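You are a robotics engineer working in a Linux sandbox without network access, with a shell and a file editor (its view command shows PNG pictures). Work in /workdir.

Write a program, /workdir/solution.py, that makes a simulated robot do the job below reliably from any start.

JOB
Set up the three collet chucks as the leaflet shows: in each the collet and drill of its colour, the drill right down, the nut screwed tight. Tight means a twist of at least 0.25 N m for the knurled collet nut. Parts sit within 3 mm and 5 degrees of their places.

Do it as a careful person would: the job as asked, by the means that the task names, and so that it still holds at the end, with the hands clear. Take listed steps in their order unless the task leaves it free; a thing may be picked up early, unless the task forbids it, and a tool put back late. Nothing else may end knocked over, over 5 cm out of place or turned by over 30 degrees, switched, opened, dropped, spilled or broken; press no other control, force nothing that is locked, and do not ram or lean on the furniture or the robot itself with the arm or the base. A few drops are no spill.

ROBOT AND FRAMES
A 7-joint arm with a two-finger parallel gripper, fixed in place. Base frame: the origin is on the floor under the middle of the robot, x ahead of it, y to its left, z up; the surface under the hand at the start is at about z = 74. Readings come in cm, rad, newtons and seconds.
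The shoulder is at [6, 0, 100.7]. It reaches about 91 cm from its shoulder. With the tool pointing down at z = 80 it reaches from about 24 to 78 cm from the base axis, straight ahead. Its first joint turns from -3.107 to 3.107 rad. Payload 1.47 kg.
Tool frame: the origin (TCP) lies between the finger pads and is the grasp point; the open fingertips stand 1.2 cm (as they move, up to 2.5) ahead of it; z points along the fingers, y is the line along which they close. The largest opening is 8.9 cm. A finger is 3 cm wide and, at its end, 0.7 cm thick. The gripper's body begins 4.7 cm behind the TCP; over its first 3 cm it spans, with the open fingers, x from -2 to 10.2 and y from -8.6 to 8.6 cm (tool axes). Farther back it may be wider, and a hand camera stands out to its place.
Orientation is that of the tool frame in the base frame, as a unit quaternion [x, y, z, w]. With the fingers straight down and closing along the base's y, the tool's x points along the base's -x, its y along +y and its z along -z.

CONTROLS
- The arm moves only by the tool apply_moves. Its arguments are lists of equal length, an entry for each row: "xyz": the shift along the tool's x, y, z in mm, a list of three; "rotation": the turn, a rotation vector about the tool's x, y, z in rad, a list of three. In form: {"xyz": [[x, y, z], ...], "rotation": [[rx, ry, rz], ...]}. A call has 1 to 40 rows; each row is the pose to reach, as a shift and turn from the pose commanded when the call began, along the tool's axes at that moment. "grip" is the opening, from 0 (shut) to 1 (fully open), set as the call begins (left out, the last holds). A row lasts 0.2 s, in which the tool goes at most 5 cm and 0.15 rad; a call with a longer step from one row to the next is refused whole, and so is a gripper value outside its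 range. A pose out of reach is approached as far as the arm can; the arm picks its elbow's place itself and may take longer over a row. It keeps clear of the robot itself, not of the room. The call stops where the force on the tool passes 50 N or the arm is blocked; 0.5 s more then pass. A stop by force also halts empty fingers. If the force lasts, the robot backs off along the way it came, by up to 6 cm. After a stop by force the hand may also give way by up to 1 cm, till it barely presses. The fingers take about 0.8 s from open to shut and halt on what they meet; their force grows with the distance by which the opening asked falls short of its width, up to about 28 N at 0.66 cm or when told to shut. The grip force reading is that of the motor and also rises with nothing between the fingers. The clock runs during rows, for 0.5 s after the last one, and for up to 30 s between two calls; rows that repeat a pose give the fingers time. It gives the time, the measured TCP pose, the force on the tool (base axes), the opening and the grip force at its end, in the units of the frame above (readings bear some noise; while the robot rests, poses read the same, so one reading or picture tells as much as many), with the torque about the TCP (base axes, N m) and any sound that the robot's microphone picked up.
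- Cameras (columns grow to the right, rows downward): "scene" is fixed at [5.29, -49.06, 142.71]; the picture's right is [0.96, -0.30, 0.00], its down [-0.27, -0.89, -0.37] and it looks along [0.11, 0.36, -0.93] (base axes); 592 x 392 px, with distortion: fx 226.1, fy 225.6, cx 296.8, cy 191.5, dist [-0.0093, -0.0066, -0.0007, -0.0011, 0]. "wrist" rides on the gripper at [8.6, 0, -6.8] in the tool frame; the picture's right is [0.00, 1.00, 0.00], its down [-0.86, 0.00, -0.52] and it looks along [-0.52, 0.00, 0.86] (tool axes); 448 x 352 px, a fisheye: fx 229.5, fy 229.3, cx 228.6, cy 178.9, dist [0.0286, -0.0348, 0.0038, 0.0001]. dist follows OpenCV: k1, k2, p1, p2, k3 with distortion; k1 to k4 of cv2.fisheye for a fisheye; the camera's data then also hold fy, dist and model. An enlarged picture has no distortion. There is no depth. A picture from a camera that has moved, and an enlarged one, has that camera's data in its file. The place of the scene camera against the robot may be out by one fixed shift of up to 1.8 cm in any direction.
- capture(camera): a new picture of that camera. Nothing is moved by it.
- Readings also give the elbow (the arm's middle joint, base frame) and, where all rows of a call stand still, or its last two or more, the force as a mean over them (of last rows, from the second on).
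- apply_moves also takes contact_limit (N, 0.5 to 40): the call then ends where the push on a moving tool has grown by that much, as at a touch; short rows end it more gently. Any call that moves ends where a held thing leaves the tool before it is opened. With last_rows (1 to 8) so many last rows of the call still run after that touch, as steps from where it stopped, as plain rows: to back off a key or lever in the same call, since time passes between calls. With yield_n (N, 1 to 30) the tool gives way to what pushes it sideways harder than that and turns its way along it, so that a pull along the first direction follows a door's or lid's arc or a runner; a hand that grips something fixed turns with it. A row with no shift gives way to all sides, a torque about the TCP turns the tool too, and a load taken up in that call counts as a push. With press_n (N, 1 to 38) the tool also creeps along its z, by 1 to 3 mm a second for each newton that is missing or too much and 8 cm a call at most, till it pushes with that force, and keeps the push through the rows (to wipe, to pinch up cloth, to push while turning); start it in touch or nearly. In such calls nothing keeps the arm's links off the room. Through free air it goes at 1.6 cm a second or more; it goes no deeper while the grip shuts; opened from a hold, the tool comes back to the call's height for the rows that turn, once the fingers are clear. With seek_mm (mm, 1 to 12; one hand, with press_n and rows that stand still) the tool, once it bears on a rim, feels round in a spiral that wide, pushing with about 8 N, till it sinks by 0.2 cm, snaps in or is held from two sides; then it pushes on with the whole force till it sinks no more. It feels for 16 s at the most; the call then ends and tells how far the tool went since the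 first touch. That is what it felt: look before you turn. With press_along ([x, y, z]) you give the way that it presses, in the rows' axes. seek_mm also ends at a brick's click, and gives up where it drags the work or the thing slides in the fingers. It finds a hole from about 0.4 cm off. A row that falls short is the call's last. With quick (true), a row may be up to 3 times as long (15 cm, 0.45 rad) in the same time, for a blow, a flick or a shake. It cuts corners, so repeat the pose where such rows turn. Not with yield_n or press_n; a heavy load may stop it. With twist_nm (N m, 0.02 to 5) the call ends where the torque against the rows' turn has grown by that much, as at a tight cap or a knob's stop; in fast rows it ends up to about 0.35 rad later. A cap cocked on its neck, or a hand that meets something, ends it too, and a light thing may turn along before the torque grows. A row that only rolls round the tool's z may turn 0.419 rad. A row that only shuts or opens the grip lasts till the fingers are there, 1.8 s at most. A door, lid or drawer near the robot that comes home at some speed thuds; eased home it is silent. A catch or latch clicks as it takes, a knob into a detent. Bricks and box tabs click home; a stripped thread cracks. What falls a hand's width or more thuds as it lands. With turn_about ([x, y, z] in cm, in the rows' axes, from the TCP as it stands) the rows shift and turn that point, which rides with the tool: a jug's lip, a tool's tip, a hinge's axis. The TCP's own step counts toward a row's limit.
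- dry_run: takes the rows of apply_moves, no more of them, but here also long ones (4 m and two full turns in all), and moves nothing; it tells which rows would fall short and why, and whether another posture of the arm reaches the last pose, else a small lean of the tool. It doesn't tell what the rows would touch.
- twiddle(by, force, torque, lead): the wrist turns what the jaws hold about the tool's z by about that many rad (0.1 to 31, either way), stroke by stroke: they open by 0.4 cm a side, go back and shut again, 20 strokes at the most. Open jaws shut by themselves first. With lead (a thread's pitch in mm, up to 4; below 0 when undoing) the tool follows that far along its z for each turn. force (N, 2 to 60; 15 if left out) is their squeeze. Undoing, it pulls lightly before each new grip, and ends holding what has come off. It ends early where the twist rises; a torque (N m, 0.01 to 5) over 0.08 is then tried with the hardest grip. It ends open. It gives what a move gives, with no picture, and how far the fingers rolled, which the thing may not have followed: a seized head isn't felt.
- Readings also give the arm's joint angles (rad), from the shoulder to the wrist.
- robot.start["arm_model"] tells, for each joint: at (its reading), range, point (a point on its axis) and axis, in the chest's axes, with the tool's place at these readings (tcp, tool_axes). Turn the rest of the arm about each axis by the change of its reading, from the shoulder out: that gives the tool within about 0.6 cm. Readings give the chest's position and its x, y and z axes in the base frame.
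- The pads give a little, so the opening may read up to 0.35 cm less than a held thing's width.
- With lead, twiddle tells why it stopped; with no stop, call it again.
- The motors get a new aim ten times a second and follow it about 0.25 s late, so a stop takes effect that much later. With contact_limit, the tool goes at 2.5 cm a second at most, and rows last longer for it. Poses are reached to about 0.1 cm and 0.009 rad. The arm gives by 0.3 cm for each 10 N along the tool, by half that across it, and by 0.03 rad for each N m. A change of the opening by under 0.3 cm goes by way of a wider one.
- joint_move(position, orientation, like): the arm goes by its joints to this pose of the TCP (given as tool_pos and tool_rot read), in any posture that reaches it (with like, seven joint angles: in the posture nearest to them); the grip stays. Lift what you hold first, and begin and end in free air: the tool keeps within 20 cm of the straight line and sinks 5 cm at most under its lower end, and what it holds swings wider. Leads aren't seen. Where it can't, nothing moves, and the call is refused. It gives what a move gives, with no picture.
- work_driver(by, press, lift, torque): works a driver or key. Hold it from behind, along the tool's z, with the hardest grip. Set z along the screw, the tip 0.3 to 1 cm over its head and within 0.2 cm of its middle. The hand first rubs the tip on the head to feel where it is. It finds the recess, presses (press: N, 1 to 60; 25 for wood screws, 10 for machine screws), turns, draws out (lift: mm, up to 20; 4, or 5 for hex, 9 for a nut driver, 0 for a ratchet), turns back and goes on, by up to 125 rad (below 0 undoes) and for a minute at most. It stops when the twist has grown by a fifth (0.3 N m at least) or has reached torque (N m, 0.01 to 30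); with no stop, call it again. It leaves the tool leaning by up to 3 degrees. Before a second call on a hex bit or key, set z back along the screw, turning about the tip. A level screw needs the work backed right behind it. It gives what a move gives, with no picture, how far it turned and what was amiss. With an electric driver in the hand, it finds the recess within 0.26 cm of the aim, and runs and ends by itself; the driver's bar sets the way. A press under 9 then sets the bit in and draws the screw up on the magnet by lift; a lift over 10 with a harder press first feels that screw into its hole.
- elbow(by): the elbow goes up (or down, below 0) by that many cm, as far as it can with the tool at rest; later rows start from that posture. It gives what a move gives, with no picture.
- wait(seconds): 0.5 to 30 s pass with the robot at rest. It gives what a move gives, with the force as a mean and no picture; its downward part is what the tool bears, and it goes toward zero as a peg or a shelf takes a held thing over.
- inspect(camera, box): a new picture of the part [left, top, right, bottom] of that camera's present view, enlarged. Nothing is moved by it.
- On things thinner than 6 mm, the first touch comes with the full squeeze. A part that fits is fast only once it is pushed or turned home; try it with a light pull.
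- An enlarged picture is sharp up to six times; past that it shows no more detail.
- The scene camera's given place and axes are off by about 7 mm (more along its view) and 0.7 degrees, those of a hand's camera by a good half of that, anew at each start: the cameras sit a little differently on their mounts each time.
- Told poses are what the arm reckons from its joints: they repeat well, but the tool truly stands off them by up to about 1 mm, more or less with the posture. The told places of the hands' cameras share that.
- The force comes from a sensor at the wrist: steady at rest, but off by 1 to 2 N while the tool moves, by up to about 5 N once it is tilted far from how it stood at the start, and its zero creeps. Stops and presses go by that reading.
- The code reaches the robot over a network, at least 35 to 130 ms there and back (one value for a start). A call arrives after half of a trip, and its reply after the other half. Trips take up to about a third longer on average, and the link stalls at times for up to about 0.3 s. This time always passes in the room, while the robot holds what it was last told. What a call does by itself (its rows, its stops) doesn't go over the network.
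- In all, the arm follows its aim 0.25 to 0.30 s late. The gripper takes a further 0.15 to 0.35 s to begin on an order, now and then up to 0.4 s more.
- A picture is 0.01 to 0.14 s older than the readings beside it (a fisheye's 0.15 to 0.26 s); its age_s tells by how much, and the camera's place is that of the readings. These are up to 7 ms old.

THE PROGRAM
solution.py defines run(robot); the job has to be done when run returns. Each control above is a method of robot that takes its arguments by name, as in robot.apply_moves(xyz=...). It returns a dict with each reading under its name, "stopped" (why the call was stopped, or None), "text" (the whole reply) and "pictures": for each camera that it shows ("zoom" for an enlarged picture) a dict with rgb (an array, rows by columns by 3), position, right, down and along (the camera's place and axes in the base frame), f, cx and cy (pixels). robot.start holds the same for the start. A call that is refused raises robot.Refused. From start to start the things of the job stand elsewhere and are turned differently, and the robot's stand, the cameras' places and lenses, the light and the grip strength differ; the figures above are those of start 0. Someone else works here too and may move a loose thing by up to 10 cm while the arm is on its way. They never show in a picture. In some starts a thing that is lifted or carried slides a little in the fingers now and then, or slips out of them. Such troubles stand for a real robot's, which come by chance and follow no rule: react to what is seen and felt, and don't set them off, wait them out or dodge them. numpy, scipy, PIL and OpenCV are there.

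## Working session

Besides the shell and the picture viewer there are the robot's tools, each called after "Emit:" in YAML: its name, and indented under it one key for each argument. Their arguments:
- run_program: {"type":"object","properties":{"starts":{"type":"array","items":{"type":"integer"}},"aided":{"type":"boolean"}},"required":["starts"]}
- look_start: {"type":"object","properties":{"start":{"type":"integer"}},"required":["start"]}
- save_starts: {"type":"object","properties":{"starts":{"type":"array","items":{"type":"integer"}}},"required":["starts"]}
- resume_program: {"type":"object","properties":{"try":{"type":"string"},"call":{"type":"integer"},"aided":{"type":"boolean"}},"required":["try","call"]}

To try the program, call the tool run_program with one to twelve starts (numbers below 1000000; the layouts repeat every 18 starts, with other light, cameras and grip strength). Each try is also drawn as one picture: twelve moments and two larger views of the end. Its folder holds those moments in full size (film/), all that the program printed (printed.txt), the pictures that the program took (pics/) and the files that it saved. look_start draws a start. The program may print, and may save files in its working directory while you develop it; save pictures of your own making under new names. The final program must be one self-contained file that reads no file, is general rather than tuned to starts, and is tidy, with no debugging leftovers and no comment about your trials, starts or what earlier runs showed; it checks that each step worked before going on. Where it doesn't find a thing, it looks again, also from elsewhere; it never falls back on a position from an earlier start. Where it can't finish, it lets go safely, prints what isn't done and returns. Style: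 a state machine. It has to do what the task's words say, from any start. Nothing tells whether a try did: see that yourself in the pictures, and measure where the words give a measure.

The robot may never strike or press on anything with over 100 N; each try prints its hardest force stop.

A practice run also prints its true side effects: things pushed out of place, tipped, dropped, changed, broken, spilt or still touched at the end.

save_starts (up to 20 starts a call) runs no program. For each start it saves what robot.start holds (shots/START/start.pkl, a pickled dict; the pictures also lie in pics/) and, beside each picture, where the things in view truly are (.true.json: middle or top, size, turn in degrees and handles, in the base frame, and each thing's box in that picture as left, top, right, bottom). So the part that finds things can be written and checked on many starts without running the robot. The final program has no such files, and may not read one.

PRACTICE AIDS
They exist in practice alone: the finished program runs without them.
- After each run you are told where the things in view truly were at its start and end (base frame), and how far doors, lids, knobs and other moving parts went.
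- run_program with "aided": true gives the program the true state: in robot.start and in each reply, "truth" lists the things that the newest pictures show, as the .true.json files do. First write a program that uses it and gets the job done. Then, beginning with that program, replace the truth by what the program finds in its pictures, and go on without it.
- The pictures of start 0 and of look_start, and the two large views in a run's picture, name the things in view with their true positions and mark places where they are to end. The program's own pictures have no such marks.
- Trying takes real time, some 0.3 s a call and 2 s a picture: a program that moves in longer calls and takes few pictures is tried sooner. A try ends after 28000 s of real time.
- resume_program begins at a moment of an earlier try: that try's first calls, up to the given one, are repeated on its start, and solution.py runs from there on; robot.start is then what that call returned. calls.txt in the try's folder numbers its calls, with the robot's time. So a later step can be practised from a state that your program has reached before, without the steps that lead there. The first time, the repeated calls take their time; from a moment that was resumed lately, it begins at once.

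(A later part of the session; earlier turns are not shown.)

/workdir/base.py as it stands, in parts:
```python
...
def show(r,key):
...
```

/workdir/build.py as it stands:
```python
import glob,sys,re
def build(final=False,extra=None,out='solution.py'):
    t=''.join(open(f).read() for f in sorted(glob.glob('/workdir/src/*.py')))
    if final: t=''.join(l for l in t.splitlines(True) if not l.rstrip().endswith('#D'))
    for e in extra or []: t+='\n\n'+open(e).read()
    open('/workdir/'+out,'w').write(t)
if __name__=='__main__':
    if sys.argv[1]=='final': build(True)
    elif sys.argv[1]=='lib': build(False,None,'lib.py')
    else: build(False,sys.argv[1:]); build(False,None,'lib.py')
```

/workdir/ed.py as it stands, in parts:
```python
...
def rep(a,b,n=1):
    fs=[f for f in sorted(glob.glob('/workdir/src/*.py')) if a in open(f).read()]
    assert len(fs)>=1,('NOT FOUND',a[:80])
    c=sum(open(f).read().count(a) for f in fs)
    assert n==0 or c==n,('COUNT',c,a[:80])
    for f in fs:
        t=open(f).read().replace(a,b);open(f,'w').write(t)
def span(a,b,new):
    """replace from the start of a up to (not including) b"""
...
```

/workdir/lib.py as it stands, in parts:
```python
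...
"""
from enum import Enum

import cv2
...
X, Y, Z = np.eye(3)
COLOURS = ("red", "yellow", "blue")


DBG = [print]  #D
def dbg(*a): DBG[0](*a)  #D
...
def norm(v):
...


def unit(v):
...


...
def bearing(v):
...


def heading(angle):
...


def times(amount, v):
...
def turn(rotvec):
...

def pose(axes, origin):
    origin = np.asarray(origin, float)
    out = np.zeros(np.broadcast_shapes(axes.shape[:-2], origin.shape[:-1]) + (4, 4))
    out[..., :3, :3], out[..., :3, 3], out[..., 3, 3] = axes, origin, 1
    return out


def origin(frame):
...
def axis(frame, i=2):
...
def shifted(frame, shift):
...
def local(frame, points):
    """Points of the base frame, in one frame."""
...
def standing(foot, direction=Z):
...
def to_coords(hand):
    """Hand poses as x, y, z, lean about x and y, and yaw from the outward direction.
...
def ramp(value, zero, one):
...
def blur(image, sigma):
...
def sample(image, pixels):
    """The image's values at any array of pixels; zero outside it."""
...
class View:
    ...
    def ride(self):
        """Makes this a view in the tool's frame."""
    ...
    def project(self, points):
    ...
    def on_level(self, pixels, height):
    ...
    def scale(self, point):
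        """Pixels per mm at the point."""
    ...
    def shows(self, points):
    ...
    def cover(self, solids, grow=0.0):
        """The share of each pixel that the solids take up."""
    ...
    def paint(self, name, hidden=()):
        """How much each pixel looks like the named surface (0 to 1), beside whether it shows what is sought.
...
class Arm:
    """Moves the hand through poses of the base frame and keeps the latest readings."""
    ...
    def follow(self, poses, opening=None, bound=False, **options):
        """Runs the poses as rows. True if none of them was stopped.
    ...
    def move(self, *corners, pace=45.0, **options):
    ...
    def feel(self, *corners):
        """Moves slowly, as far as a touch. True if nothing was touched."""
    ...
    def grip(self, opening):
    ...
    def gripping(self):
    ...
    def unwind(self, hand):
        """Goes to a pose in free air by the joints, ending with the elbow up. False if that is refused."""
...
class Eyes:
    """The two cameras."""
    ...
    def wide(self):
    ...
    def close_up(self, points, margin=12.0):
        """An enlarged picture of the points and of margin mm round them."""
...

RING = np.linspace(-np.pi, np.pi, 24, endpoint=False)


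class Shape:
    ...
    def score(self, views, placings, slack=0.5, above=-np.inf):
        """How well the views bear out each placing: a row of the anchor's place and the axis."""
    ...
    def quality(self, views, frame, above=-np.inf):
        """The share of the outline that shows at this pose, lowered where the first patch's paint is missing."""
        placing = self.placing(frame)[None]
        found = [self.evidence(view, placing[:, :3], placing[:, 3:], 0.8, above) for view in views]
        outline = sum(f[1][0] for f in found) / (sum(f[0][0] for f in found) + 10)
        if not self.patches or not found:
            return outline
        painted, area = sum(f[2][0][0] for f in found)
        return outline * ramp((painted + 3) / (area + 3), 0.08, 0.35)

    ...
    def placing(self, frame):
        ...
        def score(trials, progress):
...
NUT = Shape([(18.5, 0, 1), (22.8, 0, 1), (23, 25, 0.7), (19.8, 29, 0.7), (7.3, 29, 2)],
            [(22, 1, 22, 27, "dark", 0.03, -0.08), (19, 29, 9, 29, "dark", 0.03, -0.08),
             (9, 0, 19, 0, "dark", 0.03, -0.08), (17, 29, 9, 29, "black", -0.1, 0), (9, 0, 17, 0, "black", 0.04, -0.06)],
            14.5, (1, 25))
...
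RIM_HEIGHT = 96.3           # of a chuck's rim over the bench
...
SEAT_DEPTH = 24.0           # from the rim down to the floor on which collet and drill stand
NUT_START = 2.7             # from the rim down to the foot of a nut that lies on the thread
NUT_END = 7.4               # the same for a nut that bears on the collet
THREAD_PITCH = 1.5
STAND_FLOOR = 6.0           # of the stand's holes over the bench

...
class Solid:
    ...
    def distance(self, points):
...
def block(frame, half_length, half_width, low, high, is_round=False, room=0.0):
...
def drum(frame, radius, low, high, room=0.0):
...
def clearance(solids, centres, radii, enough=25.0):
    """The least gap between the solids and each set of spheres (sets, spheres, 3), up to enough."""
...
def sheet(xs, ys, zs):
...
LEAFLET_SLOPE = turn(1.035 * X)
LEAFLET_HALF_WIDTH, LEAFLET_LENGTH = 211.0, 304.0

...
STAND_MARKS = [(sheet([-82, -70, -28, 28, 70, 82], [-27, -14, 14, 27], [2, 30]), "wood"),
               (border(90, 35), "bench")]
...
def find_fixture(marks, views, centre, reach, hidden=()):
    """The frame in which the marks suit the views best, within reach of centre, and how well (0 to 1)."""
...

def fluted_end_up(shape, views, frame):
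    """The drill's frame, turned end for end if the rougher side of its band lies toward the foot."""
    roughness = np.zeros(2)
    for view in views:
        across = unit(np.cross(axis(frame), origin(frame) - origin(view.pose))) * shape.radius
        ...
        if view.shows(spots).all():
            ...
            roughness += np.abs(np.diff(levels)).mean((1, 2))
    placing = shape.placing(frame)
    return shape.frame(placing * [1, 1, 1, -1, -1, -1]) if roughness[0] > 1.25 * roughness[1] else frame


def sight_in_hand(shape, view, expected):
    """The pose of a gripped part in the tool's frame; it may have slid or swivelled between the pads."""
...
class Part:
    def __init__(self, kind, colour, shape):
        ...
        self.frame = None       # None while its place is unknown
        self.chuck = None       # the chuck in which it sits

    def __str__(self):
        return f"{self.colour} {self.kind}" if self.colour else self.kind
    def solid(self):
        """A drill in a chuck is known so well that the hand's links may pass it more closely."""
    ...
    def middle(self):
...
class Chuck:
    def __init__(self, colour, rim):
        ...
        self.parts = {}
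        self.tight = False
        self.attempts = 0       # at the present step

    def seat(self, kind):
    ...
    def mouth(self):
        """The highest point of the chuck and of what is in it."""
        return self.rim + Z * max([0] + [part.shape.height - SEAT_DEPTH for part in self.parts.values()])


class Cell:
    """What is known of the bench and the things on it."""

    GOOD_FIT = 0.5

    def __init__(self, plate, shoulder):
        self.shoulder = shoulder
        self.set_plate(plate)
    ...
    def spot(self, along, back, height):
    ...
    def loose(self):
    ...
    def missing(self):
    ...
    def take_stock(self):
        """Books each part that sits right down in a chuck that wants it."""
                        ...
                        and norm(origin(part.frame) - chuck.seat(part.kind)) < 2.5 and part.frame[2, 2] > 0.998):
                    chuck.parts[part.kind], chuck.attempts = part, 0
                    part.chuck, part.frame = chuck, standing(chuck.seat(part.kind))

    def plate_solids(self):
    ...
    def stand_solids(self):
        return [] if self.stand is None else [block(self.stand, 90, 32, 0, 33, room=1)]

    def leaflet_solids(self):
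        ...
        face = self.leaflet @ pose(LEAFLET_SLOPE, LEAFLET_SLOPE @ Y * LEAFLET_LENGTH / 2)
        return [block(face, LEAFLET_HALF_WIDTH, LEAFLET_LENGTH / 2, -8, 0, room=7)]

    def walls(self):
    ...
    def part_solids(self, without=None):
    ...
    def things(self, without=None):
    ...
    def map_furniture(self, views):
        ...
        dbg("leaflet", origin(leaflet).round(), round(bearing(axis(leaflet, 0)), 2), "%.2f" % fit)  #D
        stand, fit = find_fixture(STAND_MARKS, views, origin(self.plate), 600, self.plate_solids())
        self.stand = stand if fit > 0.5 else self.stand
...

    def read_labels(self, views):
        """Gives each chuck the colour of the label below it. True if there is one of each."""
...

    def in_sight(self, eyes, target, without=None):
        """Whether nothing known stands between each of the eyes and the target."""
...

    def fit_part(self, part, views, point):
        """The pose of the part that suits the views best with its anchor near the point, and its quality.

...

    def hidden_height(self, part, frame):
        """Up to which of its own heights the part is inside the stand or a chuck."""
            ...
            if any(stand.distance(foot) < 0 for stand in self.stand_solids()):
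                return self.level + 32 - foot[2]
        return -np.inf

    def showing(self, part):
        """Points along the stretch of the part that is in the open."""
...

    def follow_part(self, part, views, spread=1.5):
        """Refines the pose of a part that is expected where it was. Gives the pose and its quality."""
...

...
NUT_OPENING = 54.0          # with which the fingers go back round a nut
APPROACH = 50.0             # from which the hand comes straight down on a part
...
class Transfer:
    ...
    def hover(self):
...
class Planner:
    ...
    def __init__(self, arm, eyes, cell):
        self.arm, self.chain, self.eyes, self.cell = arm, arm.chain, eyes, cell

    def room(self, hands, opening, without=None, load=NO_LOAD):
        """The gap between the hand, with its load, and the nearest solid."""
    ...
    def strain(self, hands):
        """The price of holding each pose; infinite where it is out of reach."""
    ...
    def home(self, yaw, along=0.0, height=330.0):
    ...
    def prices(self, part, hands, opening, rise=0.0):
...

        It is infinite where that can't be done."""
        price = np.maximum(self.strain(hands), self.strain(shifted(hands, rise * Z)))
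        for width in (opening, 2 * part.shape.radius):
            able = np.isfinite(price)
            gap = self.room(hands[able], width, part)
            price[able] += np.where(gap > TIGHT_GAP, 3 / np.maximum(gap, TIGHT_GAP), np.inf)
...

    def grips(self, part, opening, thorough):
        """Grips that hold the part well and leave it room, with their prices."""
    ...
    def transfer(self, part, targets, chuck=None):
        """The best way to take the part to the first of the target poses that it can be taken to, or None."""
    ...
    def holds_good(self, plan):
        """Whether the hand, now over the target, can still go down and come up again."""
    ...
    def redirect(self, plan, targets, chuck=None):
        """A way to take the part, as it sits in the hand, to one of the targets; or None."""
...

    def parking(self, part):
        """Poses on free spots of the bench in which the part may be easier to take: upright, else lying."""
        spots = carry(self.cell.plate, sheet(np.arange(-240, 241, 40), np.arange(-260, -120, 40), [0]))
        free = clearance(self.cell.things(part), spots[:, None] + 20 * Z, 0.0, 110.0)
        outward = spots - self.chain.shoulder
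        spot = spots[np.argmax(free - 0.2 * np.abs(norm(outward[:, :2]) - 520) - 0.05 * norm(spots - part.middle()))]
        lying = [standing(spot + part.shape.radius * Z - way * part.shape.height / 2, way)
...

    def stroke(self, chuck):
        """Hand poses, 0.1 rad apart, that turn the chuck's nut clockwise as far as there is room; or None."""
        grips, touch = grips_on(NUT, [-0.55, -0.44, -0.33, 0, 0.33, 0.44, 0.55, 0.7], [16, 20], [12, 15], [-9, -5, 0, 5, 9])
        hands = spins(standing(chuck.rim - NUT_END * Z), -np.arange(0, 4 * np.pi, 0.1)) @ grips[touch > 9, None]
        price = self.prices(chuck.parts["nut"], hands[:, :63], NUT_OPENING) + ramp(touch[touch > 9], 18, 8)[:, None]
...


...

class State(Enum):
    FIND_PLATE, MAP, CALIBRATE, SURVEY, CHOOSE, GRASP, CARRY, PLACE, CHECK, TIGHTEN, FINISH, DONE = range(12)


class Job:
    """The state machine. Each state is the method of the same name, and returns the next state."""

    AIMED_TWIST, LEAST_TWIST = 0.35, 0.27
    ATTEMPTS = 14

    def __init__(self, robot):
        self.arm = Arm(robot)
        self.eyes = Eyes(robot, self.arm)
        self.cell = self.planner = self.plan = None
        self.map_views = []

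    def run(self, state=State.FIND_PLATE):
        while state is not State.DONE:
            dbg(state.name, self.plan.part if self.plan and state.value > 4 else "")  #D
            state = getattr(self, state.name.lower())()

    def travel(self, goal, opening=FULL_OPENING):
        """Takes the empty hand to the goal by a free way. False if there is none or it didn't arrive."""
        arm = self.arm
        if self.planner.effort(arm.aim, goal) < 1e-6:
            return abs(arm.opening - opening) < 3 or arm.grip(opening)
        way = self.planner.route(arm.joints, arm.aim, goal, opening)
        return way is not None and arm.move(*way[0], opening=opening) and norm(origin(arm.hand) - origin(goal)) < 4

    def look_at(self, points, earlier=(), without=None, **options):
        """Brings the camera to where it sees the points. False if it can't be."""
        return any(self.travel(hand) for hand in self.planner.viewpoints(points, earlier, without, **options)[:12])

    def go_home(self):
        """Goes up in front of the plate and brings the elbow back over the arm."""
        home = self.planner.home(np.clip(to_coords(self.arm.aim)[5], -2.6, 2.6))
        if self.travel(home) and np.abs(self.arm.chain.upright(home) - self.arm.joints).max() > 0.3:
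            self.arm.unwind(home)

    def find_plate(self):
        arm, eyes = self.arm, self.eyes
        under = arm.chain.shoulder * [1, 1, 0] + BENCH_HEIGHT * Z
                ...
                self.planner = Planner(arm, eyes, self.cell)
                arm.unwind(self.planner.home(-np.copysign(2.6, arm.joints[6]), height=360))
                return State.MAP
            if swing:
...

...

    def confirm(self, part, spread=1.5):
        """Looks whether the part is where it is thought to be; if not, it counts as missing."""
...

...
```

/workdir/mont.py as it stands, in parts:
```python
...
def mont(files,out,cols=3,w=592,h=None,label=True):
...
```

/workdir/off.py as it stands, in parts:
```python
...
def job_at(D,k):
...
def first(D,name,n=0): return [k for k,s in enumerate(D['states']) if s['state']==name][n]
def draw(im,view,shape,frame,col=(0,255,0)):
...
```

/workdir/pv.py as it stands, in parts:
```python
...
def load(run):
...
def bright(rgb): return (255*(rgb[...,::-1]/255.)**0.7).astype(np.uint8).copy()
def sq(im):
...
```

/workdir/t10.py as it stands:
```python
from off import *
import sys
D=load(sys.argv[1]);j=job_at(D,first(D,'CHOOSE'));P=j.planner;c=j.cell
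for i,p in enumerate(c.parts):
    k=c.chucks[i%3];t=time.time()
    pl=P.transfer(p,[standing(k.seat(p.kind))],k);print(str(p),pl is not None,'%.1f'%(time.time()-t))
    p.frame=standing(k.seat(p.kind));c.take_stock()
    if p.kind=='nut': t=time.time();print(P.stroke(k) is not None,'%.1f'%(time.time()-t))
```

```bash
cd /workdir && cat > /tmp/e.py <<'E'
import sys; sys.path.insert(0,'/workdir')
from ed import *
rep('ramp((painted + 3) / (area + 3), 0.08, 0.35)','ramp((painted + 7) / (area + 7), 0.1, 0.35)')
rep('''THREAD_PITCH = 1.5
''','''THREAD_LEAD = 1.5 / (2 * np.pi)
NUT_TRAVEL = (NUT_END - NUT_START) / THREAD_LEAD
''')
rep('''        self.chuck = None       # the chuck in which it sits
''','''        self.chuck = None       # the chuck in which it sits
        self.vouched = False    # seen in its place just after a look that didn't show it well
''')
rep('''        self.tight = False
        self.attempts = 0       # at the present step
''','''        self.turned, self.tight = 0.0, False
        self.attempts = 0       # at the present step
        self.fault = None       # why it is left unfinished
''')
rep('''        return self.rim + Z * max([0] + [part.shape.height - SEAT_DEPTH for part in self.parts.values()])
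''','''        return self.rim + Z * max([0] + [part.shape.height - SEAT_DEPTH for part in self.parts.values()])

    def on_thread(self, stroke):
        """The poses of a stroke, raised so that they follow the nut on down its thread."""
        left = NUT_TRAVEL - self.turned - STROKE_STEP * np.arange(len(stroke))
        return shifted(stroke, times(np.clip(left, 0, NUT_TRAVEL) * THREAD_LEAD, Z))

    def to_do(self):
        return [kind for kind in KINDS if kind not in self.parts] + ([] if self.tight else ["tightening"])
''')
rep('''COLOURS = ("red", "yellow", "blue")
''','''COLOURS = ("red", "yellow", "blue")
KINDS = ("collet", "drill", "nut")      # in the leaflet's order
''')
rep('''STAND_FLOOR = 6.0 ''','''STROKE_STEP = 0.1           # between the poses of a stroke that turns a nut
STAND_FLOOR = 6.0 ''')
rep('''        return [block(face, LEAFLET_HALF_WIDTH, LEAFLET_LENGTH / 2, -8, 0, room=7)]
''','''        return [block(face, LEAFLET_HALF_WIDTH, LEAFLET_LENGTH / 2, -8, 0, room=7),
                block(self.leaflet @ standing([0, LEAFLET_FOOT / 2, 0]), LEAFLET_HALF_WIDTH + 4, LEAFLET_FOOT / 2, 0, 4)]
''')
rep('LEAFLET_HALF_WIDTH, LEAFLET_LENGTH = 211.0, 304.0','LEAFLET_HALF_WIDTH, LEAFLET_LENGTH, LEAFLET_FOOT = 211.0, 304.0, 185.0')
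span('''        stand, fit = find_fixture(STAND_MARKS''','    def read_labels','''        self.find_stand(views, origin(self.plate), 600)
        return all(thing is not None for thing in (self.bench, self.leaflet, self.stand))

    def find_stand(self, views, centre, reach):
        stand, fit = find_fixture(STAND_MARKS, views, centre, reach, self.plate_solids())
        self.stand = stand if fit > 0.5 else self.stand
        dbg("stand", origin(stand).round(), round(bearing(axis(stand, 0)), 2), "%.2f" % fit)  #D

''')
span('    def fit_part(self','    def hidden_height','''    def floor(self, part, point):
        """The height at which the part's foot would rest if it stood upright at the point."""
        for chuck in self.chucks:
            if norm((chuck.rim - point)[:2]) < 14:
                return chuck.seat(part.kind)[2]
        if any(stand.distance(point * [1, 1, 0] + (self.level + 10) * Z) < 0 for stand in self.stand_solids()):
            return self.level + (STAND_FLOOR if part.kind == "drill" else STAND_HEIGHT)
        return self.level

    def fit_part(self, part, views, point):
        """The pose of the part that suits the views best with its anchor near the point, and its quality.

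        Poses in which it stands or lies flat are preferred to ones in which it leans on something."""
        shape, floor = part.shape, self.floor(part, point)
        level = heading(np.linspace(0, 2 * np.pi, 36, endpoint=False))
        sway = 0.02 if part.kind == "drill" else 0
        families = [([Z], [floor + shape.anchor], [2, 2, 0, sway, sway, 0]),
                    (level, [self.level + shape.radius], [2, 2, 0, 0.08, 0.08, 0]),
                    (unit(np.vstack([level[::2] + rise * Z for rise in (-3, -1, -0.35, 0, 0.35, 1, 3)])),
                     point[2] + np.array([-4, 4]), [3, 3, 3, 0.13, 0.13, 0.13])]
        if part.kind != "drill":
            families.append(([-Z], [floor + shape.height - shape.anchor], [2, 2, 0, 0, 0, 0]))
        starts, spreads = [], []
        for axes, heights, spread in families:
            steps = np.linspace(-1, 1, 5 if len(axes) == 1 else 2) * (1 + shape.radius / (3 if len(axes) == 1 else 8))
            places = sheet(point[0] + steps, point[1] + steps, heights)
            placings = np.hstack([np.repeat(places, len(axes), 0), np.tile(axes, (len(places), 1))])
            if abs(heights[0] - point[2]) < 30:
                best = placings[np.argsort(-shape.score(views, placings, 2.5))[:1 if len(axes) == 1 else 2]]
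                if len(axes) > 1:
                    best = np.vstack([best, best[:1] * END_FOR_END])
                starts += list(best)
                spreads += [spread] * len(best)
        frames, scores = shape.fit(views, np.array(starts), np.array(spreads, float), rounds=11)
        leaning = np.array(spreads)[:, 2] > 0
        best = (scores - 0.12 * np.abs(scores) * leaning).argmax()
        frame = right_way_round(shape, views, frames[best]) if part.kind == "drill" else frames[best]
        return frame, shape.quality(views, frame, self.hidden_height(part, frame))

    def possible(self, part, frame):
        """Whether the part can be there without lying deep inside something."""
        spheres = part.shape.spheres()
        solids = [self.bench, *self.leaflet_solids(), *self.plate_solids()[:3]]
        solids += [other.solid() for other in self.parts if other.frame is not None and other.kind == part.kind]
        return clearance(solids, carry(frame, spheres[:, :3]), spheres[:, 3]) > -9

''')
rep('return self.level + 32 - foot[2]','return self.level + STAND_HEIGHT - foot[2]')
rep('block(self.stand, 90, 32, 0, 33, room=1)','block(self.stand, 90, 32, 0, STAND_HEIGHT + 1, room=1)')
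rep('''STAND_FLOOR = 6.0 ''','''STAND_HEIGHT = 32.0
STAND_FLOOR = 6.0 ''')
span('def fluted_end_up','    roughness = np.zeros','''def right_way_round(shape, views, frame):
    """The drill's frame with the tip upward if it stands, else on the rougher, fluted side of its band."""
    flipped = shape.frame(shape.placing(frame) * END_FOR_END)
    if abs(frame[2, 2]) > 0.8:
        return frame if frame[2, 2] > 0 else flipped
''')
rep('''    placing = shape.placing(frame)
    return shape.frame(placing * [1, 1, 1, -1, -1, -1]) if roughness[0] > 1.25 * roughness[1] else frame''','''    return flipped if roughness[0] > 1.25 * roughness[1] else frame''')
rep('''RING = np.linspace(-np.pi, np.pi, 24, endpoint=False)
''','''RING = np.linspace(-np.pi, np.pi, 24, endpoint=False)
END_FOR_END = np.array([1, 1, 1, -1, -1, -1])
''')
span('    def follow_part(self',None,'''    def follow_part(self, part, views, spread=(1.5, 1.5, 0.3)):
        """Refines the pose of a part that is expected where it was. Gives the pose and its quality."""
        sway = 0.015 if part.kind == "drill" or abs(part.frame[2, 2]) < 0.999 else 0
        above = self.hidden_height(part, part.frame)
        frames, _ = part.shape.fit(views, part.shape.placing(part.frame), [*spread, sway, sway, sway / 4], above, 1.0)
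        return frames[0], part.shape.quality(views, frames[0], above)

    def blobs(self, views, paint, radius, known, count, highest):
        """Places, likeliest first, at which the views agree on paint that the known solids don't explain."""
        heights = self.level + np.arange(3, highest, 3.0)
        length, width, depth = self.bench.half
        top = block(self.bench.frame @ standing([0, -18, depth]), length - 8, width - 26, -1, 0)
        images, points = [], []
        for view in views:
            size = radius * view.scale(view.on_level(view.size / 2, self.level))
            images.append(blur(view.paint(paint, known) * view.cover([top])[..., None], 0.4 * size + 0.5))
            amount = images[-1][..., 0]
            peaks = np.argwhere((amount == ndimage.maximum_filter(amount, int(2 * size + 3))) & (amount > 0.05))
            peaks = peaks[np.unique(peaks // int(2 * size + 3), axis=0, return_index=True)[1]]
            points.append(view.on_level(peaks[:, None, ::-1], heights).reshape(-1, 3))
        points = np.vstack(points)
        votes = sum(np.sqrt(np.abs(sample(image, view.project(points)))) for view, image in zip(views, images))
        scores = votes[:, 0] / (votes[:, 1] + 1) * (1 - (points[:, 2] - self.level) / 600)
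        places = []
        while len(places) < count and scores.max(initial=0) > 0.15:
            places.append(points[scores.argmax()])
            scores[norm((points - places[-1]) * [1, 1, 0.3]) < 20 + radius] = 0
        return places

    def unexplained(self, views):
        """Places on the bench, within reach, at which there is something that isn't known."""
        spots = self.blobs(views, "clutter", 12.0, self.things(), 20, 35)
        return [spot for spot in spots if norm(spot - self.shoulder) < 950]

    def identify(self, views, spot):
        """Gives a pose to each missing part that all the views show near the spot."""
        labels = block(shifted(self.plate, -40 * axis(self.plate, 1)), 112, 2, 11, 38)
        threads = [drum(standing(chuck.rim), 17, -13, -2) for chuck in self.chucks]
        eyes = np.array([origin(view.pose) for view in views])
        at_stand = norm(spot - origin(self.stand)) < 90
        for part in sorted(self.missing(), key=lambda part: (part.kind == "drill") != at_stand):
            known = [labels, *threads, *self.leaflet_solids(), *self.part_solids()] if part.colour else self.things()
            points = self.blobs(views, part.colour or "dark", part.shape.radius, known, 3, 200)
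            if part.kind == "nut":
                points += [chuck.seat("nut") + NUT.anchor * Z for chuck in self.chucks if chuck.to_do()[:1] == ["nut"]]
            for point in points:
                if (norm((point - spot)[:2]) < 85 and all(view.shows(point) for view in views)
                        and self.in_sight(eyes, point + part.shape.radius * Z).any()):
                    frame, quality = self.fit_part(part, views, point)
                    dbg("  fit", str(part), origin(frame).round(1), axis(frame).round(2), "q %.2f" % quality, self.possible(part, frame))  #D
                    if quality > self.GOOD_FIT and self.possible(part, frame):
                        part.frame = frame
                        break
        self.take_stock()
''')
span('    def parking(self','        spots = carry','''    def parking(self, part, near):
        """Poses on free spots of the bench in which the part may be easier to take: upright, else lying."""
''')
rep('0.05 * norm(spots - part.middle())','0.05 * norm(spots - near)')
rep('-np.arange(0, 4 * np.pi, 0.1)','-np.arange(0, 4 * np.pi, STROKE_STEP)')
rep('"""Hand poses, 0.1 rad apart, that','"""Hand poses, a step apart, that')
# ---- job
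span('class State(Enum):','    def travel(self','''class State(Enum):
    FIND_PLATE, MAP, CALIBRATE, SURVEY, CHOOSE, GRASP, CARRY, PLACE, CHECK, TIGHTEN, FINISH, DONE = range(12)


class Job:
    """The state machine. Each state is the method of the same name, and returns the next state."""

    SNUG_TWIST, LEAST_TWIST, AIMED_TWIST = 0.12, 0.27, 0.35     # N m
    SHORT_STEPS = 15        # in which a snug nut has to come tight
    ATTEMPTS = 16           # at one step; a search or a tightening counts as several
    CARRY_PACE = 32.0

    def __init__(self, robot):
        self.robot, self.arm = robot, Arm(robot)
        self.eyes = Eyes(robot, self.arm)
        self.cell = self.planner = self.plan = self.chuck = None
        self.map_views, self.placings = [], 0

    def run(self, state=State.FIND_PLATE):
        try:
            while state is not State.DONE:
                dbg(state.name, self.plan.part if self.plan and state.value > 4 else "")  #D
                state = getattr(self, state.name.lower())()
        except (GiveUp, self.robot.Refused) as reason:
            print(f"Stopped: {reason}")
            if self.arm.shut:
                self.let_go()
        self.report()

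    def report(self):
        chucks = self.cell.chucks if self.cell else []
        for chuck in chucks:
            if chuck.to_do():
                print(f"Not done at the {chuck.colour} chuck: {', '.join(chuck.to_do())}. {chuck.fault or ''}")
        if not chucks:
            print("Not done: none of the three chucks is set up.")
        elif all(chuck.tight for chuck in chucks):
            print("All three chucks are set up and tight.")

    # ---- getting about

''')
rep('''    def find_plate(self):
''','''    # ---- getting to know the bench

    def find_plate(self):
''')
rep('''                arm.unwind(self.planner.home(-np.copysign(2.6, arm.joints[6]), height=360))
''','''                home = self.planner.home(-np.copysign(2.6, arm.joints[6]), height=360)
                if not arm.unwind(home):
                    arm.move(home)
''')
span('    def confirm(self',None,'''    # ---- finding the parts

    def confirm(self, part, **options):
        """Looks whether the part is where it is thought to be; if not, it counts as missing."""
        views = []
        for _ in range(2):
            if self.look_at(self.cell.showing(part), views, part):
                views.append(self.eyes.close_up(self.cell.showing(part), part.shape.radius + 15))
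                frame, quality = self.cell.follow_part(part, views[-1:], **options)
                dbg("  confirm", str(part), (origin(frame) - origin(part.frame)).round(1), "q %.2f" % quality)  #D
                if quality > Cell.GOOD_FIT:
                    part.frame = frame
                    return True
        part.frame = None
        return False

    def examine(self, spot, extent=np.zeros((1, 3))):
        """Looks closely, from two sides, for missing parts round the spot."""
        views = []
        dbg("  examine", spot.round())  #D
        for _ in range(2):
            if self.look_at(spot + extent, views):
                views.append(self.eyes.close_up(spot + extent, 70 if len(extent) == 1 else 50))
        if views:
            self.cell.identify(views, spot)

    def search_stand(self):
        cell = self.cell
        if self.plan and self.look_at(origin(cell.stand)[None], ideal=0.3):
            cell.find_stand([self.eyes.wide()], origin(cell.stand), 140)
        self.examine(origin(cell.stand) + 65 * Z, times([-55, 0, 55], axis(cell.stand, 0)))

    def search_plate(self):
        self.examine(self.cell.spot(0, 0, RIM_HEIGHT + 5), times([-70, 0, 70], axis(self.cell.plate, 0)))

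    def search_bench(self, places, slant):
        """Takes wide pictures of places, given along and behind the plate, and examines what they show."""
        cell, views, tried = self.cell, [], []
        for along, back in places:
            if self.look_at(cell.spot(along, back, 0)[None], views[-1:], ideal=slant):
                views.append(self.eyes.wide())
        while views and cell.missing() and len(tried) < 10:
            spots = [spot for spot in cell.unexplained(views) if all(norm(spot - old) > 45 for old in tried)]
            if not spots:
                break
            tried.append(spots[0])
            self.examine(spots[0])

    def survey(self):
        """Checks on the known loose parts, then seeks the missing ones, in the likeliest places first."""
        cell = self.cell
        for part in cell.loose():
            if part.frame is not None:
                self.confirm(part)
        slant = 0.7 if self.chuck and 5 < self.chuck.attempts < 12 else 0.4
        searches = [lambda: self.search_bench([(200, -50), (0, -80), (-280, -30), (-200, 80)], slant),
                    self.search_plate,
                    lambda: self.search_bench([(-420, -200), (0, -260), (380, -160), (300, 130), (0, 100)], slant)]
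        searches.insert(0 if any(part.kind == "drill" for part in cell.missing()) else 3, self.search_stand)
        for search in searches:
            if cell.missing():
                search()
        return State.CHOOSE

    # ---- putting the parts in

    def choose(self):
        """Picks the next step in the leaflet's order and plans it."""
        cell = self.cell
        steps = [(step, chuck) for step in ("tightening", *KINDS) for chuck in cell.chucks
                 if chuck.to_do()[:1] == [step] and not chuck.fault]
        if not steps:
            return State.FINISH
        step, chuck = steps[0]
        self.chuck = chuck
        parts = [part for part in cell.loose() if part.kind == step and part.colour in (None, chuck.colour)
                 and part.frame is not None]
        if chuck.attempts >= self.ATTEMPTS:
            chuck.fault = f"The {step} {'failed each time' if parts or step not in KINDS else 'is not to be found'}."
            return State.CHOOSE
        chuck.attempts += 1 if parts else 6
        if not parts:
            return State.SURVEY if step in KINDS else State.TIGHTEN
        if np.abs(self.arm.joints[2]) > 0.7:
            self.go_home()
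        for part in sorted(parts, key=lambda part: norm(part.middle() - chuck.rim) - 300 * part.frame[2, 2]):
            plan = (self.planner.transfer(part, [standing(chuck.seat(step))], chuck)
                    or self.planner.transfer(part, self.planner.parking(part, part.middle())))
            if plan:
                self.plan = plan
                return State.GRASP
        dbg("  NO PLAN")  #D
        chuck.attempts += 5
        self.go_home()
        for part in parts:
            part.frame = None
        return State.SURVEY

    def holding(self, part):
        return abs(self.arm.opening - 2 * part.shape.radius + 0.8) < 3.0

    def withdraw(self, rise):
        """Opens the fingers and rises clear."""
        arm = self.arm
        if arm.shut:
            arm.grip(max(self.plan.opening, arm.opening + 7))
        arm.move(shifted(arm.aim, rise * Z))

    def let_go(self):
        """Sets down whatever is still between the fingers, then withdraws."""
        arm, level = self.arm, self.cell.level
        if arm.gripping():
            arm.feel(shifted(arm.aim, (level - arm.aim[2, 3]) * Z))
        self.withdraw(max(20.0, level + 170 - arm.aim[2, 3]))

    def lost(self):
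        """The part has left the hand, or isn't where the fingers sought it."""
        dbg("  LOST", round(self.arm.opening, 1), local(self.cell.plate, origin(self.arm.hand)).round())  #D
        self.plan.part.frame = None
        self.let_go()
        return State.SURVEY

    def grasp(self):
        """Comes over the part, sees that it is still there, goes down round it and grips."""
        arm, plan, part = self.arm, self.plan, self.plan.part
        if not self.travel(shifted(plan.pick, APPROACH * Z), plan.opening):
            self.go_home()
            return State.CHOOSE
        view = self.eyes.close_up(self.cell.showing(part), part.shape.radius + 20)
        frame, quality = self.cell.follow_part(part, [view])
        dbg("  pregrasp", (origin(frame) - origin(part.frame)).round(1), "q %.2f" % quality)  #D
        pick = plan.pick
        if quality > Cell.GOOD_FIT - 0.1:
            pick = shifted(pick, (part.shape.placing(frame) - part.shape.placing(part.frame))[:3] * [1, 1, 0])
        elif not part.vouched:
            part.vouched = self.confirm(part)
            return State.CHOOSE if part.vouched else State.SURVEY
        part.vouched = False
        if not arm.feel(shifted(pick, 35 * Z), pick):
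            if arm.hand[2, 3] > pick[2, 3] + 3:
                return self.lost()
            arm.move(shifted(arm.aim, 1.2 * Z), bound=True)
        arm.grip(0)
        dbg("  gripped", round(arm.opening, 1), arm.force, (origin(arm.hand) - origin(pick)).round(1))  #D
        if not self.holding(part):
            return self.lost()
        part.frame, self.placings = None, 0
        return State.CARRY

    def carry(self):
        if self.arm.move(*self.plan.route, pace=self.CARRY_PACE) and self.holding(self.plan.part):
            return State.PLACE
        return self.lost()

    def aim_part(self):
        """Sees how the part sits in the fingers and moves the plan's end to suit."""
        plan, shape = self.plan, self.plan.part.shape
        expected = np.linalg.inv(plan.grip)
        view = self.eyes.close_up(carry(self.arm.hand @ expected, times([0, shape.height], Z)), shape.radius + 14)
        view.ride()
        frame = sight_in_hand(shape, view, expected)
        dbg("  inhand", (origin(frame) - origin(expected)).round(1), (axis(frame) - axis(expected)).round(3), "q %.2f" % shape.quality([view], frame))  #D
        seat = plan.place @ expected
        plan.grip = np.linalg.inv(pose(turn(np.cross(axis(expected), axis(frame))) @ expected[:3, :3], origin(frame)))
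        plan.place = seat @ plan.grip

    def place(self):
        """Lowers the part till it bears, feels for the hole if it bears too soon, and lets go."""
        arm, plan, planner = self.arm, self.plan, self.planner
        self.aim_part()
        self.placings += 1
        if not self.holding(plan.part) or self.placings > 6:
            return self.lost()
        if not planner.holds_good(plan) or plan.chuck and self.placings > 4:
            other = self.placings <= 4 and planner.redirect(plan, [plan.target], plan.chuck)
            other = other or planner.redirect(plan, planner.parking(plan.part, origin(arm.hand)))
            dbg("  redirect", other and (other.chuck is not None, to_coords(other.place).round(2)))  #D
            if other:
                self.plan = other
                return State.CARRY
        arm.feel(shifted(plan.hover(), -5 * Z), shifted(plan.place, -3 * Z))
        dbg("  down", (origin(arm.hand) - origin(plan.place)).round(1), arm.force, round(arm.opening, 1))  #D
        if plan.chuck and arm.hand[2, 3] > plan.place[2, 3] + 2 and self.holding(plan.part):
            arm.follow([arm.aim] * 2, press_n=10, seek_mm=5, press_along=(-arm.aim[2, :3]).tolist())
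            dbg("  sought", (origin(arm.hand) - origin(plan.place)).round(1), arm.force, round(arm.opening, 1))  #D
        rise = plan.hover()[2, 3] - arm.aim[2, 3]
        if arm.hand[2, 3] > plan.place[2, 3] + 12 and self.holding(plan.part):
            arm.move(shifted(arm.aim, max(rise, 10) * Z), pace=self.CARRY_PACE)
            return State.PLACE
        self.withdraw(max(rise, 45))
        return State.CHECK

    def check(self):
        """Sees that the part is where it was put, and right down."""
        plan = self.plan
        plan.part.frame = plan.target
        if not self.confirm(plan.part, spread=(0.5, 0.5, 2.0) if plan.chuck else (3.0, 3.0, 0.3)):
            return State.SURVEY
        self.cell.take_stock()
        return State.CHOOSE

    # ---- screwing the nuts tight

    def twist(self):
        """The torque in N m that the hand feels about the chuck's axis."""
        return self.arm.torque[2] + np.cross(origin(self.arm.hand) - self.chuck.rim, self.arm.force)[2] / 1000

    def turning_on(self, twists):
        return len(twists) < self.SHORT_STEPS and max(twists, default=0) < self.AIMED_TWIST

    def turn_nut(self, stroke, twists):
        """One stroke: in one go while the nut runs free, and step by step once it is snug.

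        Each such step adds its reading to twists. False if the fingers don't find the nut."""
        arm, chuck = self.arm, self.chuck
        rows, zero, step = chuck.on_thread(stroke), self.twist(), 0
        arm.grip(0)
        found = self.holding(chuck.parts["nut"])
        if found and not twists:
            if not arm.follow(rows[1:], bound=True, twist_nm=0.2) or self.twist() - zero > self.SNUG_TWIST:
                twists.append(0.0)
            step = np.argmax((rows[:, :3, :3] * arm.hand[:3, :3]).sum((1, 2)))
        while found and twists and self.turning_on(twists) and step + 1 < len(rows):
            step += 1
            arm.follow([rows[step]], bound=True)
            twists.append(self.twist() - zero)
        if len(twists) > 4 and max(twists[-3:]) < self.SNUG_TWIST:
            twists.clear()
        chuck.turned += step * STROKE_STEP
        dbg("  turned %.1f" % chuck.turned, arm.force, "%.2f" % zero, np.round(twists, 2), round(arm.opening, 1), (origin(arm.hand) - origin(rows[step])).round(1))  #D
        arm.grip(NUT_OPENING)
        arm.follow(shifted(stroke[step::-1], (rows[step, 2, 3] - stroke[step, 2, 3]) * Z), bound=step < 3)
        dbg("  turned back", arm.force, (origin(arm.hand) - origin(chuck.on_thread(stroke)[0])).round(1))  #D
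        return found

    def back_off(self, stroke):
        """Undoes a nut that has bound before it was down, so that it can find its thread anew."""
        arm, chuck = self.arm, self.chuck
        while chuck.turned > -0.5:
            chuck.turned -= (len(stroke) - 1) * STROKE_STEP
            arm.follow(chuck.on_thread(stroke))
            arm.grip(0)
            arm.follow(chuck.on_thread(stroke)[::-1], bound=True)
            arm.grip(NUT_OPENING)
        chuck.turned = 0.0

    def tighten(self):
        """Screws the nut down. It is tight if it has run the length of its thread and then bears enough twist."""
        arm, chuck, twists = self.arm, self.chuck, []
        stroke, clear = self.planner.stroke(chuck), chuck.mouth() - chuck.rim
        if stroke is None or not self.travel(shifted(stroke[0], clear), NUT_OPENING):
            self.go_home()
            return State.CHOOSE
        found = arm.feel(chuck.on_thread(stroke)[0])
        while found and self.turning_on(twists):
            found = self.turn_nut(stroke, twists) and chuck.turned < 1.8 * NUT_TRAVEL
        if found and chuck.turned < 0.8 * NUT_TRAVEL:
            self.back_off(stroke)
        elif found:
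            chuck.tight = max(twists) > self.LEAST_TWIST
        arm.move(shifted(arm.aim, clear))
        if not found:
            chuck.parts.pop("nut").chuck, chuck.turned = None, 0.0
            return State.SURVEY
        return State.CHOOSE

    def finish(self):
        self.go_home()
        return State.DONE


def run(robot):
    Job(robot).run()
''')
E
python3 /tmp/e.py && python3 build.py dev.py && python3 -c "import lib" && python3 t10.py 019_start16 2>&1 | cut -c1-160 | grep -v plan; ls pics | head -50
```

```text
red collet True 0.5
yellow collet True 0.4
blue collet True 0.4
red drill False 1.7
yellow drill True 0.5
blue drill True 0.5
nut True 0.9
  stroke 24 0 2.6 [ 596.12 -113.82  852.55    0.05   -0.44    0.3 ] [-0.33  0.29 -2.12] gap 8.8
True 0.7
nut True 0.7
  stroke 16 0 4.5 [ 599.98 -180.35  860.8    -0.23   -0.23   -0.5 ] [-0.23  0.24 -2.1 ] gap 3.8
True 0.5
nut True 0.5
  stroke 17 0 3.2 [ 610.08 -280.58  852.55    0.44    0.02    2.04] [-0.04 -0.44  0.33] gap 8.1
True 0.5
all0.png
all1.png
m.png
m1.png
m2.png
```

```bash
cd /workdir && cat > /tmp/e.py <<'E'
import sys; sys.path.insert(0,'/workdir')
from ed import *
rep('from enum import Enum\n','from collections import Counter\nfrom enum import Enum\n')
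rep('''        self.attempts = 0       # at the present step
''','''        self.attempts = Counter()
''')
rep('''                    chuck.parts[part.kind], chuck.attempts = part, 0
                    part.chuck, part.frame = chuck, standing(chuck.seat(part.kind))''','''                    chuck.parts[part.kind], part.chuck, part.frame = part, chuck, standing(chuck.seat(part.kind))''')
rep('''    ATTEMPTS = 16           # at one step; a search or a tightening counts as several
''','''    ATTEMPTS = {"collet": 12, "drill": 12, "nut": 12, "tightening": 4, "search": 3, "planning": 4}
''')
rep('self.map_views, self.placings = [], 0','self.map_views, self.placings, self.search_slant = [], 0, 0.4')
rep('''        slant = 0.7 if self.chuck and 5 < self.chuck.attempts < 12 else 0.4
''','')
rep('(-200, 80)], slant),','(-200, 80)]),')
rep('(0, 100)], slant)]','(0, 100)])]')
rep('def search_bench(self, places, slant):','def search_bench(self, places):')
rep('views[-1:], ideal=slant):','views[-1:], ideal=self.search_slant):')
rep('''                search()
        return State.CHOOSE
''','''                search()
        self.search_slant = self.search_slant + 0.2 if cell.missing() and self.search_slant < 0.7 else 0.4
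        return State.CHOOSE
''')
span('''        if chuck.attempts >= self.ATTEMPTS:''','        if np.abs(self.arm.joints[2])','''        if step == "tightening":
            return State.TIGHTEN if self.may_try(step) else State.CHOOSE
        if not parts:
            return State.SURVEY if self.may_try("search") else State.CHOOSE
        if not self.may_try(step):
            return State.CHOOSE
''')
span('''        chuck.attempts += 5
''','    def holding','''        self.go_home()
        if not self.may_try("planning"):
            return State.CHOOSE
        for part in parts:
            part.frame = None
        return State.SURVEY

    def may_try(self, step):
        """Counts an attempt. After too many, the chuck is left as it is."""
        self.chuck.attempts[step] += 1
        if self.chuck.attempts[step] > self.ATTEMPTS[step]:
            self.chuck.fault = {"search": "The part can't be found.",
                                "planning": "The hand can't get at the part."}.get(step, "Every attempt failed.")
        return not self.chuck.fault

''')
rep('''        self.arm, self.chain, self.eyes, self.cell = arm, arm.chain, eyes, cell
''','''        self.arm, self.chain, self.eyes, self.cell = arm, arm.chain, eyes, cell
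        self.shunned = []       # hand poses that have been tried in vain
''')
rep('''        price = np.maximum(self.strain(hands), self.strain(shifted(hands, rise * Z)))
''','''        price = np.maximum(self.strain(hands), self.strain(shifted(hands, rise * Z)))
        for tried in self.shunned:
            price += 3 * ((norm(origin(hands - tried)) < 25) & (angle_between(hands, tried) < 0.35))
''')
rep('''def pose(axes, origin):''','''def angle_between(frame, other):
    return np.arccos(np.clip(((frame[..., :3, :3] * other[..., :3, :3]).sum((-1, -2)) - 1) / 2, -1, 1))


def pose(axes, origin):''')
rep('step = np.argmax((rows[:, :3, :3] * arm.hand[:3, :3]).sum((1, 2)))','step = angle_between(rows, arm.hand).argmin()')
rep('''            if arm.hand[2, 3] > pick[2, 3] + 3:
                return self.lost()''','''            if arm.hand[2, 3] > pick[2, 3] + 3:
                self.planner.shunned.append(pick)
                return self.lost()''')
rep('''        if not self.holding(part):
            return self.lost()
        part.frame, self''','''        if not self.holding(part):
            self.planner.shunned.append(pick)
            return self.lost()
        part.frame, self''')
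rep('''        chuck.turned += step * STROKE_STEP
''','''        chuck.turned += step * STROKE_STEP
        if twists and not chuck.run_down():
            self.planner.shunned.append(rows[step])
''')
rep('''        found = arm.feel(chuck.on_thread(stroke)[0])
        while found and self.turning_on(twists):
            found = self.turn_nut(stroke, twists) and chuck.turned < 1.8 * NUT_TRAVEL
        if found and chuck.turned < 0.8 * NUT_TRAVEL:
            self.back_off(stroke)
        elif found:
            chuck.tight = max(twists) > self.LEAST_TWIST
        arm.move(shifted(arm.aim, clear))
        if not found:
''','''        if not arm.feel(chuck.on_thread(stroke)[0]):
            self.planner.shunned.append(stroke[0])
            arm.move(shifted(stroke[0], clear))
            return State.CHOOSE
        caught = True
        while caught and self.turning_on(twists):
            caught = self.turn_nut(stroke, twists) and chuck.turned < 1.8 * NUT_TRAVEL
        if caught and not chuck.run_down():
            self.back_off(stroke)
        chuck.tight = caught and chuck.run_down() and max(twists) > self.LEAST_TWIST
        arm.move(shifted(stroke[0], clear))
        if not caught:
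''')
rep('''    def to_do(self):''','''    def run_down(self):
        return self.turned > 0.8 * NUT_TRAVEL

    def to_do(self):''')
E
python3 /tmp/e.py && python3 build.py dev.py && cat > t16.py <<'E'
from off import *
D=load('019_start4');j=job_at(D,first(D,'SURVEY',-1));c=j.cell
V=views(D,[238,239]);t=time.time()
c.identify(V,c.spot(0,0,100));print(time.time()-t,[k.to_do() for k in c.chucks])
for k in c.chucks[:2]:
    p=k.parts.pop('nut');p.chuck=p.frame=None
c.identify(V,c.spot(0,0,100));print([k.to_do() for k in c.chucks],[k.rim for k in c.chucks])
k=c.chucks[2]
for n in ('drill','collet'):
    p=k.parts.pop(n);p.chuck=p.frame=None
c.identify(V,c.spot(0,0,100));print([k.to_do() for k in c.chucks])
j=job_at(D,first(D,'SURVEY',-1));c=j.cell
print(np.round(c.unexplained(views(D,[204,205,206,207]))),np.round(c.unexplained(views(D,[216,217,218,219]))),np.round(c.unexplained(views(D,[240,241,242,243]))))
E
python3 t16.py
```

```text
  fit nut [ 246.  -626.1  830.2] [-0.23  0.26  0.94] q 0.42 True
0.6697876453399658 [['tightening'], ['tightening'], ['nut', 'tightening']]
  fit nut [ 345.3 -511.1  834.6] [0. 0. 1.] q 0.46 True
  fit nut [ 297.4 -566.1  830.1] [-0.02  0.01  1.  ] q 0.73 True
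  fit nut [ 345.3 -511.1  834.6] [0. 0. 1.] q 0.46 True
  fit nut [ 297.4 -566.1  830.1] [-0.02  0.01  1.  ] q 0.73 False
  fit nut [ 246.  -626.1  830.2] [-0.23  0.26  0.94] q 0.42 True
  fit nut [ 345.3 -511.1  834.6] [0. 0. 1.] q 0.46 True
  fit nut [ 297.4 -566.1  830.1] [-0.02  0.01  1.  ] q 0.73 False
  fit nut [ 246.  -626.1  830.2] [-0.23  0.26  0.94] q 0.42 True
[['nut', 'tightening'], ['nut', 'tightening'], ['nut', 'tightening']] [array([ 351.89, -511.06,  837.29]), array([ 297.17, -565.94,  837.29]), array([ 242.45, -620.82,  837.29])]
  fit blue collet [ 242.5 -620.7  813.3] [-0.  0.  1.] q 0.71 True
  fit nut [ 345.3 -511.1  834.6] [0. 0. 1.] q 0.46 True
  fit nut [ 297.4 -566.1  830.1] [-0.02  0.01  1.  ] q 0.73 False
  fit nut [ 345.3 -511.1  834.6] [0. 0. 1.] q 0.46 True
  fit nut [ 297.4 -566.1  830.1] [-0.02  0.01  1.  ] q 0.73 False
[['nut', 'tightening'], ['nut', 'tightening'], ['drill', 'nut', 'tightening']]
[[ 364.   17.  744.]
 [ 354.  -18.  756.]
 [ 437.   88.  744.]
 [ 428.   58.  756.]
 [ 417.   19.  771.]
 [ 196. -147.  744.]
 [ 722. -477.  744.]
 [ 260. -152.  774.]
 [ 204. -178.  762.]
 [ 693. -492.  771.]
 [ 313.  -38.  744.]
 [ 348.  -52.  771.]
 [ 301.  -68.  753.]
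 [ 296. -111.  774.]
 [ 118. -232.  744.]
 [ 641. -502.  774.]
 [ 254.  -98.  744.]
 [ 237. -128.  753.]
 [ 132. -273.  774.]
 [  67. -787.  744.]] [[-176. -877.  774.]
 [-128. -894.  771.]] [[ 356.    9.  744.]
 [ 312.  -36.  744.]
 [ 328.  -66.  765.]
 [ 350.  -24.  759.]
 [ 182. -162.  744.]
 [ 227. -116.  744.]
 [ 238. -174.  774.]
 [ 383.  -33.  774.]
 [ 740. -475.  744.]
 [ 269. -137.  774.]
 [ 214. -152.  753.]
 [ 670. -498.  753.]
 [ 140. -210.  744.]
 [ 271. -102.  756.]
 [ 199. -189.  759.]
 [ 710. -490.  771.]
 [ 152. -253.  774.]
 [ 636. -506.  774.]
 [ 319. -102.  768.]]
```

```bash
cd /workdir && cat > t17.py <<'E'
from off import *
D=load('019_start4');j=job_at(D,first(D,'SURVEY',-1));c=j.cell;ims=[]
for v in views(D,[238,239]):
    im=bright(v.rgb)
    for k in c.chucks[:2]: draw(im,v,NUT,standing(k.rim-NUT_END*Z))
    ims.append(sq(im))
length, width, depth = c.bench.half
top = block(c.bench.frame @ standing([0, -18, depth]), length - 8, width - 26, -1, 0)
for v in views(D,[204,205,206,207]):
    im=bright(v.rgb);p=v.paint('clutter',c.things())*v.cover([top])[...,None]
    im=(im*(0.5+0.5*p[...,1:])).astype(np.uint8);im[...,2]=np.maximum(im[...,2],255*p[...,0]);ims.append(sq(im))
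mont(ims,'pics/m.png',3,500)
E
python3 t17.py
```

```text
(no output)
```

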